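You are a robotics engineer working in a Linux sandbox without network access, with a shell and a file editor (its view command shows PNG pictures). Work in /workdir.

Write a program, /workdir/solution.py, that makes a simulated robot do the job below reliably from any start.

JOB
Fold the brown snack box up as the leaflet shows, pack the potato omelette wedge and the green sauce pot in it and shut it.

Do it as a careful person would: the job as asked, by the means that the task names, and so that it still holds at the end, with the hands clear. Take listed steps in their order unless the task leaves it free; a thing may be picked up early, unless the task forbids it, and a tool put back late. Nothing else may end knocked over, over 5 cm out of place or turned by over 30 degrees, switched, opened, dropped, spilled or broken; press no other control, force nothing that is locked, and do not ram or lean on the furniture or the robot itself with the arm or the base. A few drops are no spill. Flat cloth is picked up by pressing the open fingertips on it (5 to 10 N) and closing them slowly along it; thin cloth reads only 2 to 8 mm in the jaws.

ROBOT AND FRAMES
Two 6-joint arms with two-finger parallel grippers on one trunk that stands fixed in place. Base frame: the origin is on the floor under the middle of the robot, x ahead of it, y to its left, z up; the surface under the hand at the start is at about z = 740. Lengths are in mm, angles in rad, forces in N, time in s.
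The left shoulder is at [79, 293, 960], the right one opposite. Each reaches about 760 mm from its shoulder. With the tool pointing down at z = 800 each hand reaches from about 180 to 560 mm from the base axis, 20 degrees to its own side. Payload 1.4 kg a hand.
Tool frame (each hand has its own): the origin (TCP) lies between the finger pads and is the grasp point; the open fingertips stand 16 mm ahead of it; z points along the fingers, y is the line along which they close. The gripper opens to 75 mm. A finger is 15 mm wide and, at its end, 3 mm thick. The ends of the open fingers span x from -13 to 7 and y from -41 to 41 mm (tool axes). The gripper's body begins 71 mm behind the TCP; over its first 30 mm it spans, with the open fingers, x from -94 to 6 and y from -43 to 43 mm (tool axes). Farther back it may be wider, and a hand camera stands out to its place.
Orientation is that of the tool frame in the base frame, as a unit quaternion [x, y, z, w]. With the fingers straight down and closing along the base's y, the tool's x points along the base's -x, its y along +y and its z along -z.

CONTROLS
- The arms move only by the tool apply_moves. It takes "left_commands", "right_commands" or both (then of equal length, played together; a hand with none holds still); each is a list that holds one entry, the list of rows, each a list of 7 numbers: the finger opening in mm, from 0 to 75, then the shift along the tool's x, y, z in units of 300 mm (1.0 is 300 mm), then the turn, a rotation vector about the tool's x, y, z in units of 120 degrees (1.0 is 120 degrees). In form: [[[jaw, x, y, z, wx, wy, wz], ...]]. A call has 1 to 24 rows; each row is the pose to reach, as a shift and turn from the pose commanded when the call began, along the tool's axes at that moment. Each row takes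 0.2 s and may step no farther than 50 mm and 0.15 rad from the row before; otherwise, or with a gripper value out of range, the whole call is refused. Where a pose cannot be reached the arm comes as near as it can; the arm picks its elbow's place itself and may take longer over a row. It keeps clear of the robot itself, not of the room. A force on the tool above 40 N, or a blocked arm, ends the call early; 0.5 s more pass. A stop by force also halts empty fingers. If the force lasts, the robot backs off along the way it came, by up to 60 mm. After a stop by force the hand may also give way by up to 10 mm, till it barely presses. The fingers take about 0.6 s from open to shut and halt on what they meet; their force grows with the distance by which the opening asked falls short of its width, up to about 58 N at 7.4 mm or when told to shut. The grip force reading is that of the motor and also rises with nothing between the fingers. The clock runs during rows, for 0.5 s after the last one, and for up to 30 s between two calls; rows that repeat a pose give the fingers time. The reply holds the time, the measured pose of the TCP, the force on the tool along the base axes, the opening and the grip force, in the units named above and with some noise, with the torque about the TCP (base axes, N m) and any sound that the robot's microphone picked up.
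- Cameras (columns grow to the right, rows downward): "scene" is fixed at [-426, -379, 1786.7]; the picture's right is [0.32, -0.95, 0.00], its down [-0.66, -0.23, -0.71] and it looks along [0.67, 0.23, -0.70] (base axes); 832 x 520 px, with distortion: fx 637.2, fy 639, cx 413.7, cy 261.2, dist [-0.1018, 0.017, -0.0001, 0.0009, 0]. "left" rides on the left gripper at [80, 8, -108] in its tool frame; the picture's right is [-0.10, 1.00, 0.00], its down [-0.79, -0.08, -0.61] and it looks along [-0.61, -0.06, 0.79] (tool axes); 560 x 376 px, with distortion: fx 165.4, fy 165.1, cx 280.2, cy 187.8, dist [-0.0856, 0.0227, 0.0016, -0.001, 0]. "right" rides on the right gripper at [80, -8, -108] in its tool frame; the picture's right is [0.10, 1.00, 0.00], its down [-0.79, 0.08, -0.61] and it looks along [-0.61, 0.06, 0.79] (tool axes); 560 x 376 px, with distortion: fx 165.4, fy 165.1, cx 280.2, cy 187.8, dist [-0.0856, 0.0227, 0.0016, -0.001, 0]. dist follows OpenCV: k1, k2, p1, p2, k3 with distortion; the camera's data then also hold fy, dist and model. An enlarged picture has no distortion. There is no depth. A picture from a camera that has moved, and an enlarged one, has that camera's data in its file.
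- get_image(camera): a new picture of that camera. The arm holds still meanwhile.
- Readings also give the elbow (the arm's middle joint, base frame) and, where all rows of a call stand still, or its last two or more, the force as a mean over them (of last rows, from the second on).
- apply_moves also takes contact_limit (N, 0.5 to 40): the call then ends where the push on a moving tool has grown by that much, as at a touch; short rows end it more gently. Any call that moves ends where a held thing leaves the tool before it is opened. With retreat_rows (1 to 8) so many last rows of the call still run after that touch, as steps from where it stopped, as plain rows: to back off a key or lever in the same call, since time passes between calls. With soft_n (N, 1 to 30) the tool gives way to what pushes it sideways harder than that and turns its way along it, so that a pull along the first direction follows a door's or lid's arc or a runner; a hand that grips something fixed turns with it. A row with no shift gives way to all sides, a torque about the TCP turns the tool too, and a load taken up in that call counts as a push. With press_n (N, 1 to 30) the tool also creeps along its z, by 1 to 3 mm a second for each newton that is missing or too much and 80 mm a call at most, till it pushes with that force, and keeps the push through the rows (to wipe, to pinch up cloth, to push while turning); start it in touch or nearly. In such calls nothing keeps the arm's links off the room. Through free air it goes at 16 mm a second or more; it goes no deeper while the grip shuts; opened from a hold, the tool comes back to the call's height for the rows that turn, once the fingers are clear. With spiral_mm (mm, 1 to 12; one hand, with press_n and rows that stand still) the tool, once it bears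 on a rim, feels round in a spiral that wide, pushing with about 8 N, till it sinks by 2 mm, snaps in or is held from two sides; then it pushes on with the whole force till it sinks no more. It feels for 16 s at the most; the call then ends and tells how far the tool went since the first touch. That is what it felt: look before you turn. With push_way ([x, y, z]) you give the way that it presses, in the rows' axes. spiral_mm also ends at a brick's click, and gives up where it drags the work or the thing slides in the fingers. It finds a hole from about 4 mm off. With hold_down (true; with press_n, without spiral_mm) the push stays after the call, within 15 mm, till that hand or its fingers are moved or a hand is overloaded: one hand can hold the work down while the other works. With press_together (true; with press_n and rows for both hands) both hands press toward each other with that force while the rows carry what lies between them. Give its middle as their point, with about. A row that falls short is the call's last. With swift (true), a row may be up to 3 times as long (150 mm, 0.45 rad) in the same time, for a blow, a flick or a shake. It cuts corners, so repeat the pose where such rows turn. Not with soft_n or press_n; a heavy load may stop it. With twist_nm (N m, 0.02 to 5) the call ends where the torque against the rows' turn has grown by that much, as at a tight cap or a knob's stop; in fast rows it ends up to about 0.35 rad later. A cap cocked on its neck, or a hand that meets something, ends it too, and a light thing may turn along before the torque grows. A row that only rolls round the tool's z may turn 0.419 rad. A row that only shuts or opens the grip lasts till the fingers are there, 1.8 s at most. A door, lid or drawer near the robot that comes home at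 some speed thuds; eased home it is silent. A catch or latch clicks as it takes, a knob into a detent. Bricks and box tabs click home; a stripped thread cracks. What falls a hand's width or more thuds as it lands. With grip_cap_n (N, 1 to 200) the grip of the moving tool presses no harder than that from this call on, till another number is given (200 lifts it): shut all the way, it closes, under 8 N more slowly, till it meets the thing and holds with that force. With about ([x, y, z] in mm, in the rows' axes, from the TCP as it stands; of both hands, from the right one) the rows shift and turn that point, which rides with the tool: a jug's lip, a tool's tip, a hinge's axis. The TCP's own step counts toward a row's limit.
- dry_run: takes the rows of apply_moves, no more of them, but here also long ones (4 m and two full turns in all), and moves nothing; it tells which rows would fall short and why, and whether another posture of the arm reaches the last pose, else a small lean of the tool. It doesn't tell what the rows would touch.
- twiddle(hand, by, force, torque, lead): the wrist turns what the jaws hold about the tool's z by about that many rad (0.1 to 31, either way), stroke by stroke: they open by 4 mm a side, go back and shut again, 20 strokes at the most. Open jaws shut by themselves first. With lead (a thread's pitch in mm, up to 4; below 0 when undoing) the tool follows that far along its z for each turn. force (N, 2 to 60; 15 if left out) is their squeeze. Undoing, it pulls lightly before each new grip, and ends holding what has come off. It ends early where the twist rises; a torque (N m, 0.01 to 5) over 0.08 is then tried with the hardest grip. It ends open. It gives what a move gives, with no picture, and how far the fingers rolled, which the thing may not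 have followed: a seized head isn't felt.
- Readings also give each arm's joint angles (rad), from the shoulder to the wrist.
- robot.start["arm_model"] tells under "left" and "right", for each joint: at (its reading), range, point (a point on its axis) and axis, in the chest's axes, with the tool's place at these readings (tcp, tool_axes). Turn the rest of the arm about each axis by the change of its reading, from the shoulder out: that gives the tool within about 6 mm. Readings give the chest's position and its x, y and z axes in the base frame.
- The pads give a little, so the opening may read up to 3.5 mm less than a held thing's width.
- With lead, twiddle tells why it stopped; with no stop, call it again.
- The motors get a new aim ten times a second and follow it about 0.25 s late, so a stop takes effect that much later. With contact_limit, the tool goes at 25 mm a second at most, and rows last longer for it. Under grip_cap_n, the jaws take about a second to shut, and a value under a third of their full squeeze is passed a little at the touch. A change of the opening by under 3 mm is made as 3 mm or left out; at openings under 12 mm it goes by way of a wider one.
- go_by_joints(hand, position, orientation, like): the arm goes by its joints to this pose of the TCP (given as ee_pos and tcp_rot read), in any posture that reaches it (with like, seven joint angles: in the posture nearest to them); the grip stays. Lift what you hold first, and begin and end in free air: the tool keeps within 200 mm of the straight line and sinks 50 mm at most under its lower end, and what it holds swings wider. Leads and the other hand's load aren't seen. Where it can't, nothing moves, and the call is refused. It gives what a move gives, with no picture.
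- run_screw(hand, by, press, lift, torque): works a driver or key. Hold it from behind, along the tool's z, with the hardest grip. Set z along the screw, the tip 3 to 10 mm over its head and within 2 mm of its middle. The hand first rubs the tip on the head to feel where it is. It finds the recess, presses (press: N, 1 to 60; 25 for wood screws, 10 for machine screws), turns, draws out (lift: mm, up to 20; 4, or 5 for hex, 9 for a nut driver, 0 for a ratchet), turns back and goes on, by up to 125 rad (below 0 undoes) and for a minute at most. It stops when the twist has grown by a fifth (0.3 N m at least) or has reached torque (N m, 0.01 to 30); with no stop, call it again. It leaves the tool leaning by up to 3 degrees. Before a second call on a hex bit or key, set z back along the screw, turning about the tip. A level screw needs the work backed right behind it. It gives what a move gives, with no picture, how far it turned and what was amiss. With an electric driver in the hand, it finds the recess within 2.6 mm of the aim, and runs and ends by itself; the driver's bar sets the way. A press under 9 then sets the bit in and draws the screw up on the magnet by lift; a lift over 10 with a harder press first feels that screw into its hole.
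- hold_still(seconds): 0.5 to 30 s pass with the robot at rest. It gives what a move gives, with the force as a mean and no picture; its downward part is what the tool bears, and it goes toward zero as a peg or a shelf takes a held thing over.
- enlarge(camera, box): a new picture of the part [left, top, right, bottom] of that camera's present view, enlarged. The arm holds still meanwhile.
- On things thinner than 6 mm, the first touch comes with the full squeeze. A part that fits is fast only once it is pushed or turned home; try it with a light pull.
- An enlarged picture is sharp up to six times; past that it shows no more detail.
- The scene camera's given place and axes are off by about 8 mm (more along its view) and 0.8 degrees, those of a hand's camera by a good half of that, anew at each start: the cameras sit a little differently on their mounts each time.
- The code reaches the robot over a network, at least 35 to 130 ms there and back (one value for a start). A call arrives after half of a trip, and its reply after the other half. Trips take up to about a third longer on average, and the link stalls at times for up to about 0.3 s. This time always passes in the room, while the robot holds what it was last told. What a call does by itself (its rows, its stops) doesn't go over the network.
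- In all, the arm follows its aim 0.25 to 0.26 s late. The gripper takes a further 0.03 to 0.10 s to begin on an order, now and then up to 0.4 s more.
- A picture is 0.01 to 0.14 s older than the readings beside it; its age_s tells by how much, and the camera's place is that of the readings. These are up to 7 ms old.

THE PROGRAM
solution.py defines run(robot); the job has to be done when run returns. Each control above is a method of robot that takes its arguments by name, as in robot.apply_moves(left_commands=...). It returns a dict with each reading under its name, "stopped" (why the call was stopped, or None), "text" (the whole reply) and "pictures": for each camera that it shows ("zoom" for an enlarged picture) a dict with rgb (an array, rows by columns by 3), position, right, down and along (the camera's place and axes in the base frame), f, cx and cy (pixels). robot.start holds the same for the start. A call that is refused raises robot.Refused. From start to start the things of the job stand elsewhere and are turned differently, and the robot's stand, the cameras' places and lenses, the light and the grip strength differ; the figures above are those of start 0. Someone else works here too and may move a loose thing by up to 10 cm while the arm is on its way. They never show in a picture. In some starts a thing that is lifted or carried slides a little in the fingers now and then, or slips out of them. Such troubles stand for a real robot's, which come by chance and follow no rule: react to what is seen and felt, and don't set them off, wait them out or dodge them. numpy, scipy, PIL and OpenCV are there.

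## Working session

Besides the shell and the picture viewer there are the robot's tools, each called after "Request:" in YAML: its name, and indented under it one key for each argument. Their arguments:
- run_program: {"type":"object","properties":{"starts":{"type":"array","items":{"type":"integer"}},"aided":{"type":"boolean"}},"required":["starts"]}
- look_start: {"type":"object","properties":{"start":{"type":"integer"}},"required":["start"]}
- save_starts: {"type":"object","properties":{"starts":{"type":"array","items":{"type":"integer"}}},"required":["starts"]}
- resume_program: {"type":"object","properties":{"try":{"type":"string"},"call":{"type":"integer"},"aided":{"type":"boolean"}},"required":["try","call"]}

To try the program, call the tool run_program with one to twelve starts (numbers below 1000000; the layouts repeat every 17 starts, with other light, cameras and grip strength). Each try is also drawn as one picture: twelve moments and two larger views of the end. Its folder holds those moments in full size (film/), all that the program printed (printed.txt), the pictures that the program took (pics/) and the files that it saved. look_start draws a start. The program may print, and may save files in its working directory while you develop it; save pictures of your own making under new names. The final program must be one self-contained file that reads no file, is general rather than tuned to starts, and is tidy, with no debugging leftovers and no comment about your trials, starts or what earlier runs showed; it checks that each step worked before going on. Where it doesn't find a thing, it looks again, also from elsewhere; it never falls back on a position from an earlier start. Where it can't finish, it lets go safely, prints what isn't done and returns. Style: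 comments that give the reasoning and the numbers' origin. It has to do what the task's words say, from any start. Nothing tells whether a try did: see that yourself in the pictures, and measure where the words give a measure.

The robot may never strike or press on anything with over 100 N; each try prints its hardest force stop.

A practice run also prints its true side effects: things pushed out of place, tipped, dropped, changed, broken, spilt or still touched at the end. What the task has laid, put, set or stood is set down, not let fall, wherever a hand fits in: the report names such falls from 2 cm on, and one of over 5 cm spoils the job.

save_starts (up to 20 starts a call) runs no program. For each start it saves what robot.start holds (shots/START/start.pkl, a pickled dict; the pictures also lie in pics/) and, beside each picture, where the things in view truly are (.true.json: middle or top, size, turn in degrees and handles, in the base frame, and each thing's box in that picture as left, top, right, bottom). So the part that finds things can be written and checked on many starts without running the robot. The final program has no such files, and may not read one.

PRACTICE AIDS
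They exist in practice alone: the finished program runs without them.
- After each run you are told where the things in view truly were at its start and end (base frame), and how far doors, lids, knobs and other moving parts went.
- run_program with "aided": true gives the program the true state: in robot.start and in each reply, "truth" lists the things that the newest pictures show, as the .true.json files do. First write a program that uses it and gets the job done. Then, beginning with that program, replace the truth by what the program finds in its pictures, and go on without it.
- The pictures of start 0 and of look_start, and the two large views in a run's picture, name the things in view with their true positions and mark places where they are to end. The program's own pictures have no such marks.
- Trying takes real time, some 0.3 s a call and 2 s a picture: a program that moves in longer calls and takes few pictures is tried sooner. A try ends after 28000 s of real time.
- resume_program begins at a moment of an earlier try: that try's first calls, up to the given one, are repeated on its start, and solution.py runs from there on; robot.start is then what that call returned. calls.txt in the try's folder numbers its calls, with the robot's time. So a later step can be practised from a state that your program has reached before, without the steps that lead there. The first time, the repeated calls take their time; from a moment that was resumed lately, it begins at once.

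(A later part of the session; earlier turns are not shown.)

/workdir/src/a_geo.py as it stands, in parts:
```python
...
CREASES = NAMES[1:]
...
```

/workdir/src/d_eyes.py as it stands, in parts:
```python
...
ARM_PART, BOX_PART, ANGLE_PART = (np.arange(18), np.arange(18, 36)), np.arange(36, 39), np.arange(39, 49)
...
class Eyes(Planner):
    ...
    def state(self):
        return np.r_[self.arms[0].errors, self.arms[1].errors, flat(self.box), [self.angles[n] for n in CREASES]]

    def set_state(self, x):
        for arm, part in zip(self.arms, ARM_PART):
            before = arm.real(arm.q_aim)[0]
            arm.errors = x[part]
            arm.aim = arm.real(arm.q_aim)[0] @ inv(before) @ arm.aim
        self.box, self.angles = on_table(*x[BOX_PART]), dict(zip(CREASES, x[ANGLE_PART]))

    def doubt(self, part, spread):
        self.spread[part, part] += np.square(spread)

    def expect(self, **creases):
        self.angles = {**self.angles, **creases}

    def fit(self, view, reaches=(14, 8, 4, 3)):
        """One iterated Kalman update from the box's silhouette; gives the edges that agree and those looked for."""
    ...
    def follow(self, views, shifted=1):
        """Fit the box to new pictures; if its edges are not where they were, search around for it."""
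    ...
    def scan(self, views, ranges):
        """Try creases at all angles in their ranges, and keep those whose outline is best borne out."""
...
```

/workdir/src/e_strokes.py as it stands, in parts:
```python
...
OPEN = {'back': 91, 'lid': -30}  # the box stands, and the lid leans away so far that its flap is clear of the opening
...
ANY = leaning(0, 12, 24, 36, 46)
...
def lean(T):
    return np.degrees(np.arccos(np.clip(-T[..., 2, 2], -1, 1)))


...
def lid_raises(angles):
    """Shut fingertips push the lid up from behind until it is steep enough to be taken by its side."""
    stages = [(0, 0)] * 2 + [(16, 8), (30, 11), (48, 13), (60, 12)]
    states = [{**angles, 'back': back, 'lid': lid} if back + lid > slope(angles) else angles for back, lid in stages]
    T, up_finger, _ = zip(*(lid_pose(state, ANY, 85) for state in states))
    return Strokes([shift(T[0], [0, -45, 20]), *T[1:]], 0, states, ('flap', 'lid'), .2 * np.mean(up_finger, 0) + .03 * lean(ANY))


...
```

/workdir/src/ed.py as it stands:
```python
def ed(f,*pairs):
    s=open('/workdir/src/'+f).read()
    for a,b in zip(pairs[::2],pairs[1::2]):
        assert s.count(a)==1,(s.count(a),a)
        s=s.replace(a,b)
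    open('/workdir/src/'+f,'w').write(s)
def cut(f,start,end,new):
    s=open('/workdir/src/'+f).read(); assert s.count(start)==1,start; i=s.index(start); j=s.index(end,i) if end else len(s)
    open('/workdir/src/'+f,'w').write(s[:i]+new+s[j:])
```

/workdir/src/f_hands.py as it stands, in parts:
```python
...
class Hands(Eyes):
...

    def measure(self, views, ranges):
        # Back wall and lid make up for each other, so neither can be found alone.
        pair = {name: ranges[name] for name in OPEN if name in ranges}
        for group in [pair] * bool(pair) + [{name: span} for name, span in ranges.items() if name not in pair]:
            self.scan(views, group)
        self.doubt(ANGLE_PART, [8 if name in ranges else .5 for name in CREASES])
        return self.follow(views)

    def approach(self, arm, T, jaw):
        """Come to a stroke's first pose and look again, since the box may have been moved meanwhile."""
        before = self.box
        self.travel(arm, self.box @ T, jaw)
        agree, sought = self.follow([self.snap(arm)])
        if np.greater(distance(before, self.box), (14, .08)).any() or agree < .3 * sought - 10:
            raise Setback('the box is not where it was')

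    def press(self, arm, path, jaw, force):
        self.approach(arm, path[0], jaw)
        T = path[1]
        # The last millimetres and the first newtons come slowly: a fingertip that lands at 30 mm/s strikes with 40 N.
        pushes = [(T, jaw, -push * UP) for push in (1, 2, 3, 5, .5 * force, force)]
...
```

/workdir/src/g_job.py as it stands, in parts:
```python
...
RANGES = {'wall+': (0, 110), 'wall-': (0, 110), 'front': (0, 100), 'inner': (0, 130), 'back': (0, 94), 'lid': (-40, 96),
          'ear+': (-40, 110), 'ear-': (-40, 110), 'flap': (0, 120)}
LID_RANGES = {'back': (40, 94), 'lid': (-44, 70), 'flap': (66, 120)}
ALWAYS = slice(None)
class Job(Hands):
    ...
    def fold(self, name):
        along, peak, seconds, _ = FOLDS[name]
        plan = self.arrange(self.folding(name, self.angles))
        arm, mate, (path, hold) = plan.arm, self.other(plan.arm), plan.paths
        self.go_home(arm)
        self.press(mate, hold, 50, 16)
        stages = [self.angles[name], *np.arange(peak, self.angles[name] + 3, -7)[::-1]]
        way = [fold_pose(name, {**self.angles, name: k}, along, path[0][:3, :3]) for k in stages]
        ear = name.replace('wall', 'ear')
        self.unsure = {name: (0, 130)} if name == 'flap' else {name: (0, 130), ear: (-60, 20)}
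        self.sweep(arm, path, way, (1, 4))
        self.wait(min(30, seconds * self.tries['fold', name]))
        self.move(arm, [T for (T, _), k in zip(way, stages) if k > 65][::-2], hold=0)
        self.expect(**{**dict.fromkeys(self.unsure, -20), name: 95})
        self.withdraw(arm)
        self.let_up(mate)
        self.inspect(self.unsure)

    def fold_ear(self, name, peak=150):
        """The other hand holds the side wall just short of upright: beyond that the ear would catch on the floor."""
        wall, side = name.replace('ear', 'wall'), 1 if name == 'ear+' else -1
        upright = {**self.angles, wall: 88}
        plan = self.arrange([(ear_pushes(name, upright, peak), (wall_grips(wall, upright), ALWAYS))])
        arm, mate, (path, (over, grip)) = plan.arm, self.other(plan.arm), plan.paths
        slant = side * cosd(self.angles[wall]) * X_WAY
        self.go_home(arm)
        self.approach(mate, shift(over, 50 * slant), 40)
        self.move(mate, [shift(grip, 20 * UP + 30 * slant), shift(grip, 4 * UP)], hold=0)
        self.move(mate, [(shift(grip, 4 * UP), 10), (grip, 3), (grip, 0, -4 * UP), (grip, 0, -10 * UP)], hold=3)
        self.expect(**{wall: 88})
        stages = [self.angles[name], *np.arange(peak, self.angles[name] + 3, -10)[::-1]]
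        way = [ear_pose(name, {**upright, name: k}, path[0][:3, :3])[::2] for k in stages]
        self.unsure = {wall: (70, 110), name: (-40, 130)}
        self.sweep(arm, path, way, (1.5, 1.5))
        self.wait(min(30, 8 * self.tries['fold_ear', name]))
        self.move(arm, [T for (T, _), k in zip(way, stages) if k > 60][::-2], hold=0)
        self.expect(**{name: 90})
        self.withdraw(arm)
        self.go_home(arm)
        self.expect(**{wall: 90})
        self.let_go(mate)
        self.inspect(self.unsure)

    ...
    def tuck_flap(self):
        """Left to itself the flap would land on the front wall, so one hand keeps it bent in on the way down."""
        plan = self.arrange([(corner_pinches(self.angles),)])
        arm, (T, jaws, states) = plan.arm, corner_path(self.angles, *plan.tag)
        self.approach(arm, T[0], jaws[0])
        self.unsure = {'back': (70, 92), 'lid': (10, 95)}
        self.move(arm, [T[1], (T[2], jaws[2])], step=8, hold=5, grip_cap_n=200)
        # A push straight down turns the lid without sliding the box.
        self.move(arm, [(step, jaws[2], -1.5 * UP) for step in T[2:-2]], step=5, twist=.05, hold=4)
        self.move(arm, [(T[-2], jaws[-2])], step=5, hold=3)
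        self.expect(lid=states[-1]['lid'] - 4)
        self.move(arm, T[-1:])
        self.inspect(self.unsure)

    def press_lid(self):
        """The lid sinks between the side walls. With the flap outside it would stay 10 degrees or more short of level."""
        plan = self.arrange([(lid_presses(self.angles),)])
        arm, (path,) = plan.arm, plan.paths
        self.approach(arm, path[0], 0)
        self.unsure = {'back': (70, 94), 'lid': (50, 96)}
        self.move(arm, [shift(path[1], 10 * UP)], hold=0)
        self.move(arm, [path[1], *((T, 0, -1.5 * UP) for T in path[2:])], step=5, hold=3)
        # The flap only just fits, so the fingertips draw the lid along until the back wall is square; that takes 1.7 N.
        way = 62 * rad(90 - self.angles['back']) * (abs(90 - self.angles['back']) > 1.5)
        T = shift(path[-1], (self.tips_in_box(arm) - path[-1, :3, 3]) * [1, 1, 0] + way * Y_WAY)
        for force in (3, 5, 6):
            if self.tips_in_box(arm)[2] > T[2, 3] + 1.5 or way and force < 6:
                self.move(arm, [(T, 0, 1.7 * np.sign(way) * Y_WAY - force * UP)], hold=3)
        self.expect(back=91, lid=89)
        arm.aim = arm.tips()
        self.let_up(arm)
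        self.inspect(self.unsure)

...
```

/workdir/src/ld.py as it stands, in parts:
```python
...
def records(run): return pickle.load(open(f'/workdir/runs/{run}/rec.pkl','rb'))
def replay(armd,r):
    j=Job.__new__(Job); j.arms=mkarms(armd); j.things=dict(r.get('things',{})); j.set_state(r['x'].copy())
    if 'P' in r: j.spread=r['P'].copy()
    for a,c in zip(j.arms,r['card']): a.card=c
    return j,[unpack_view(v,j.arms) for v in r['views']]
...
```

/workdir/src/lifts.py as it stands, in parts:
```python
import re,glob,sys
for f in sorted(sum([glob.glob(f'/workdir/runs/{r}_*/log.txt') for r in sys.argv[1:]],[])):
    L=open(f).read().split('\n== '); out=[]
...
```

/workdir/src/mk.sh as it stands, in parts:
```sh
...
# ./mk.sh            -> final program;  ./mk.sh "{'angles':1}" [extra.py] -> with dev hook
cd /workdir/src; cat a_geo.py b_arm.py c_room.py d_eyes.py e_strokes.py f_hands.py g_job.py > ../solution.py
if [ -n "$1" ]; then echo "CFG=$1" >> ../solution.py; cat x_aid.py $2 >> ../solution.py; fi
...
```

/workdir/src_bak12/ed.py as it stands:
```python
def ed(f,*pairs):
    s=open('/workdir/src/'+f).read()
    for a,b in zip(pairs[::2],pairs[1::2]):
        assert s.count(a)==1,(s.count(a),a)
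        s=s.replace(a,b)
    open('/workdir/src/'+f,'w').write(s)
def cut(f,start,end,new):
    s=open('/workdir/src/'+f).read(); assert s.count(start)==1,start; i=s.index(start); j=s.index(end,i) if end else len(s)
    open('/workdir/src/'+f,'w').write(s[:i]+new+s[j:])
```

```bash
cd /workdir/src; python - <<'E'
from ed import *
ed('g_job.py',"'ear-': (-40, 110), 'flap': (0, 120)}","'ear-': (-40, 110), 'flap': (0, 108)}","'flap': (66, 120)}","'flap': (66, 108)}",
"self.unsure = {name: (0, 130)} if name == 'flap' else {name: (0, 130), ear: (-60, 20)}","self.unsure = {name: RANGES[name]} | ({} if name == 'flap' else {ear: (-60, 20)})")
ed('e_strokes.py',"states, ('flap', 'lid'), .2 * np.mean(up_finger, 0) + .03 * lean(ANY))","states, ('flap', 'lid'), np.mean(up_finger, 0) + .03 * lean(ANY))")
cut('f_hands.py','    def measure(self','    def approach(','''    def measure(self, views, ranges):
        # Back wall and lid make up for each other, so neither can be found alone.
        pair = {name: ranges[name] for name in OPEN if name in ranges}
        before, fits = (self.state(), self.spread), []
        for again in range(2):
            for group in [pair] * bool(pair) + [{name: span} for name, span in ranges.items() if name not in pair]:
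                self.scan(views, group)
            self.doubt(ANGLE_PART, [8 if name in ranges else .5 for name in CREASES])
            fits.append((*self.follow(views), self.state(), self.spread))
            if again or fits[0][0] > .8 * fits[0][1]:
                break
            # A box that has shifted misleads the search, so it is repeated from where the box now seems to be.
            box = self.box
            self.set_state(before[0].copy())
            self.box, self.spread = box, before[1].copy()
        agree, sought, x, self.spread = max(fits, key=lambda fit: 1.6 * fit[0] - .6 * fit[1])
        self.set_state(x)
        return agree, sought

''')
E
grep -n "def doubt" -A8 d_eyes.py; grep -n "def set_state" -A9 d_eyes.py; cat > ev.py <<'E'
from ld import *
for run in sorted(sum([glob.glob(f'/workdir/runs/{r}_*') for r in sys.argv[1:]],[])):
    run=run.split('/')[-1]; armd,R=records(run)
    for r in R:
        if not r.get('ranges'): continue
        j,V=replay(armd,{**r,'x':r['after']}); old={n:j.angles[n]-r['A'][n] for n in r['ranges'] if n in r['A']}
        if max(map(abs,old.values()),default=0)>5.5:
            j,V=replay(armd,r); rg={n:(a,min(b,108) if n=='flap' else b) for n,(a,b) in r['ranges'].items()}; j.angles['flap']=min(j.angles['flap'],104); t=time.time(); q=j.measure(V,rg)
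            print(run[-2:],r['n'],r['step'],'%d/%d'%tuple(r['r']),'>%d/%d'%tuple(q),*[f"{n}{r['A'][n]:.0f}:{e:+.0f}>{j.angles[n]-r['A'][n]:+.0f}" for n,e in old.items()],'%.0fs'%(time.time()-t),flush=True)
E
export OMP_NUM_THREADS=1; (python ev.py 060 061 > d1.txt 2>&1 & python ev.py 062 > d2.txt 2>&1; wait); cat d1.txt d2.txt
```

```text
263:    def doubt(self, part, spread):
264-        self.spread[part, part] += np.square(spread)
265-
266-    def expect(self, **creases):
267-        self.angles = {**self.angles, **creases}
268-
269-    def fit(self, view, reaches=(14, 8, 4, 3)):
270-        """One iterated Kalman update from the box's silhouette; gives the edges that agree and those looked for."""
271-        start, x = np.r_[self.state(), np.zeros(6)], np.r_[self.state(), np.zeros(6)]
256:    def set_state(self, x):
257-        for arm, part in zip(self.arms, ARM_PART):
258-            before = arm.real(arm.q_aim)[0]
259-            arm.errors = x[part]
260-            arm.aim = arm.real(arm.q_aim)[0] @ inv(before) @ arm.aim
261-        self.box, self.angles = on_table(*x[BOX_PART]), dict(zip(CREASES, x[ANGLE_PART]))
262-
263-    def doubt(self, part, spread):
264-        self.spread[part, part] += np.square(spread)
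265-
36 242 fold_ear ear+ 370/395 >370/395 wall+88:+1>+1 ear+94:+9>+9 1s
39 277 fold flap 376/445 >376/445 flap103:-23>-23 0s
47 366 raise_lid 559/618 >559/618 back63:-2>-2 lid8:+3>+3 flap100:-6>-6 4s
50 348 raise_lid 252/397 >191/380 back61:+2>+0 lid64:-1>-18 flap95:+25>+4 9s
50 455 tuck_flap 177/495 >160/440 back91:-7>-8 lid72:+10>+10 3s
18 212 fold_ear ear+ 198/232 >198/232 wall+88:+1>+1 ear+92:+36>+36 1s
18 314 fold flap 251/366 >268/311 flap103:+29>+2 0s
18 345 raise_lid 206/371 >215/305 back34:+7>+1 lid40:+15>-1 flap99:+29>-0 11s
19 194 fold_ear ear+ 378/399 >378/399 wall+88:+1>+1 ear+93:+9>+9 1s
19 452 tuck_flap 145/401 >355/391 back91:-14>-1 lid72:+16>+1 3s
24 215 fold_ear ear+ 367/402 >367/402 wall+88:+1>+1 ear+94:+7>+7 1s
24 383 raise_lid 171/341 >171/341 back59:+13>+13 lid9:-19>-19 flap96:+7>+7 10s
26 400 tuck_flap 284/430 >284/430 back91:-3>-3 lid74:+12>+12 3s
26 414 press_lid 387/529 >388/528 back91:+3>+3 lid93:-7>-7 3s
28 458 press_lid 563/624 >563/624 back91:+1>+1 lid93:-6>-6 1s
31 138 lift inner 216/268 >216/268 inner21:+7>+7 0s
31 204 fold_ear ear+ 352/399 >352/399 wall+88:+1>+1 ear+93:+10>+10 1s
38 269 fold_ear ear+ 199/224 >199/224 wall+88:+1>+1 ear+94:+26>+26 0s
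38 364 fold flap 314/442 >317/444 flap45:-7>-8 2s
49 381 tuck_flap 247/313 >241/309 back90:+11>+11 lid75:-12>-12 3s
49 395 press_lid 287/420 >299/409 back91:+5>-3 lid93:-9>-2 3s
```

```bash
cd /workdir; for s in 18 19 20 38 24 26 28 31 49; do echo -n "$s: "; grep -E '^== .*(pack pot|lower_lid|tuck_flap|press_lid|None)' runs/062_start$s/log.txt | uniq -f3 | python -c "
import sys,re
for l in sys.stdin:
    e,t=l.split('| true'); g=lambda s:'/'.join(dict(re.findall(r'(\S+)=(-?\d+)',s)).get(k,'0') for k in('back','lid','flap'))
    print(l.split()[3][:4],g(t),'('+g(e)+')',end='; ')
print()"; done; cd src; python - <<'E'
from ed import *
ed('f_hands.py',"""            self.doubt(ANGLE_PART, [8 if name in ranges else .5 for name in CREASES])
""","""            self.doubt(ANGLE_PART, [min(8, np.ptp(ranges[name]) / 5) if name in ranges else .5 for name in CREASES])
""","""        self.set_state(x)
        return agree, sought

""","""        self.set_state(x)
        self.expect(**{name: np.clip(self.angles[name], low - 2, high + 2) for name, (low, high) in ranges.items()})
        return agree, sought

""")
ed('g_job.py',"name: (-40, 130)}","name: RANGES[name]}","'ear+': (-40, 110), 'ear-': (-40, 110)","'ear+': (-40, 104), 'ear-': (-40, 104)",
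"{'back': (70, 92), 'lid': (10, 95)}","{'back': (83, 91), 'lid': (10, 95)}","{'back': (70, 94), 'lid': (50, 96)}","{'back': (83, 91), 'lid': (50, 96)}")
E
```

```text
18: pack 91/-30/99 (92/-31/101); lowe 91/-30/99 (92/-31/101); tuck 91/25/104 (91/25/104); pres 91/73/103 (92/72/104); None 91/92/103 (92/88/104); 
19: pack 91/-28/94 (91/-27/95); lowe 91/-28/94 (91/-27/96); tuck 91/26/104 (91/27/106); pres 91/72/103 (76/88/106); None 91/88/103 (94/85/106); 
20: pack 91/-30/95 (93/-33/98); lowe 91/-30/95 (92/-31/98); tuck 91/23/104 (91/22/104); pres 90/74/103 (86/79/103); None 91/88/103 (92/88/103); 
38: pack 91/-30/93 (90/-30/95); lowe 91/-30/93 (91/-30/95); tuck 91/24/105 (87/29/102); pres 90/72/104 (88/76/103); None 91/93/102 (91/89/103); 
24: pack 91/-29/96 (90/-27/96); lowe 91/-29/96 (90/-28/96); tuck 91/24/105 (90/24/105); pres 91/74/104 (92/74/106); None 91/90/103 (92/86/106); 
26: pack 91/-28/95 (93/-31/97); lowe 91/-28/95 (92/-29/96); tuck 91/25/104 (89/26/105); pres 91/74/103 (87/87/105); None 91/93/103 (94/86/105); 
28: pack 91/-29/95 (90/-26/96); lowe 91/-29/101 (90/-27/96); tuck 91/26/104 (90/27/103); pres 91/74/103 (89/75/104); None 91/93/103 (92/87/103); 
31: pack 91/-29/96 (90/-27/96); lowe 90/-29/101 (90/-27/96); tuck 91/23/104 (89/27/105); pres 90/72/103 (90/74/105); None 91/90/103 (91/89/105); 
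49: pack 91/-30/97 (93/-31/97); pack 91/-30/97 (92/-31/97); lowe 91/-30/97 (92/-30/97); tuck 91/24/104 (90/25/105); pres 90/75/103 (102/63/106); None 91/93/103 (96/84/106); 
```

```bash
cd /workdir; ls; wc -l src/*.py
```

```text
dev
lg
pics
runs
shots
solution.py
src
src_bak11
src_bak12
start0
v.png
v2.png
view_all.py
   197 src/a_geo.py
   236 src/b_arm.py
   242 src/c_room.py
   410 src/d_eyes.py
    14 src/data40.py
    54 src/dry.py
   343 src/e_strokes.py
     9 src/ed.py
     9 src/ev.py
   399 src/f_hands.py
   452 src/g_job.py
    25 src/ld.py
    11 src/lifts.py
     7 src/show40.py
    26 src/sim.py
     4 src/t.py
    20 src/t2.py
    11 src/t3.py
    13 src/v.py
    77 src/x_aid.py
    31 src/x_data.py
    21 src/x_drag.py
     3 src/x_fix.py
    16 src/x_flap.py
    21 src/x_pinch.py
    20 src/x_shy.py
  2671 total
```

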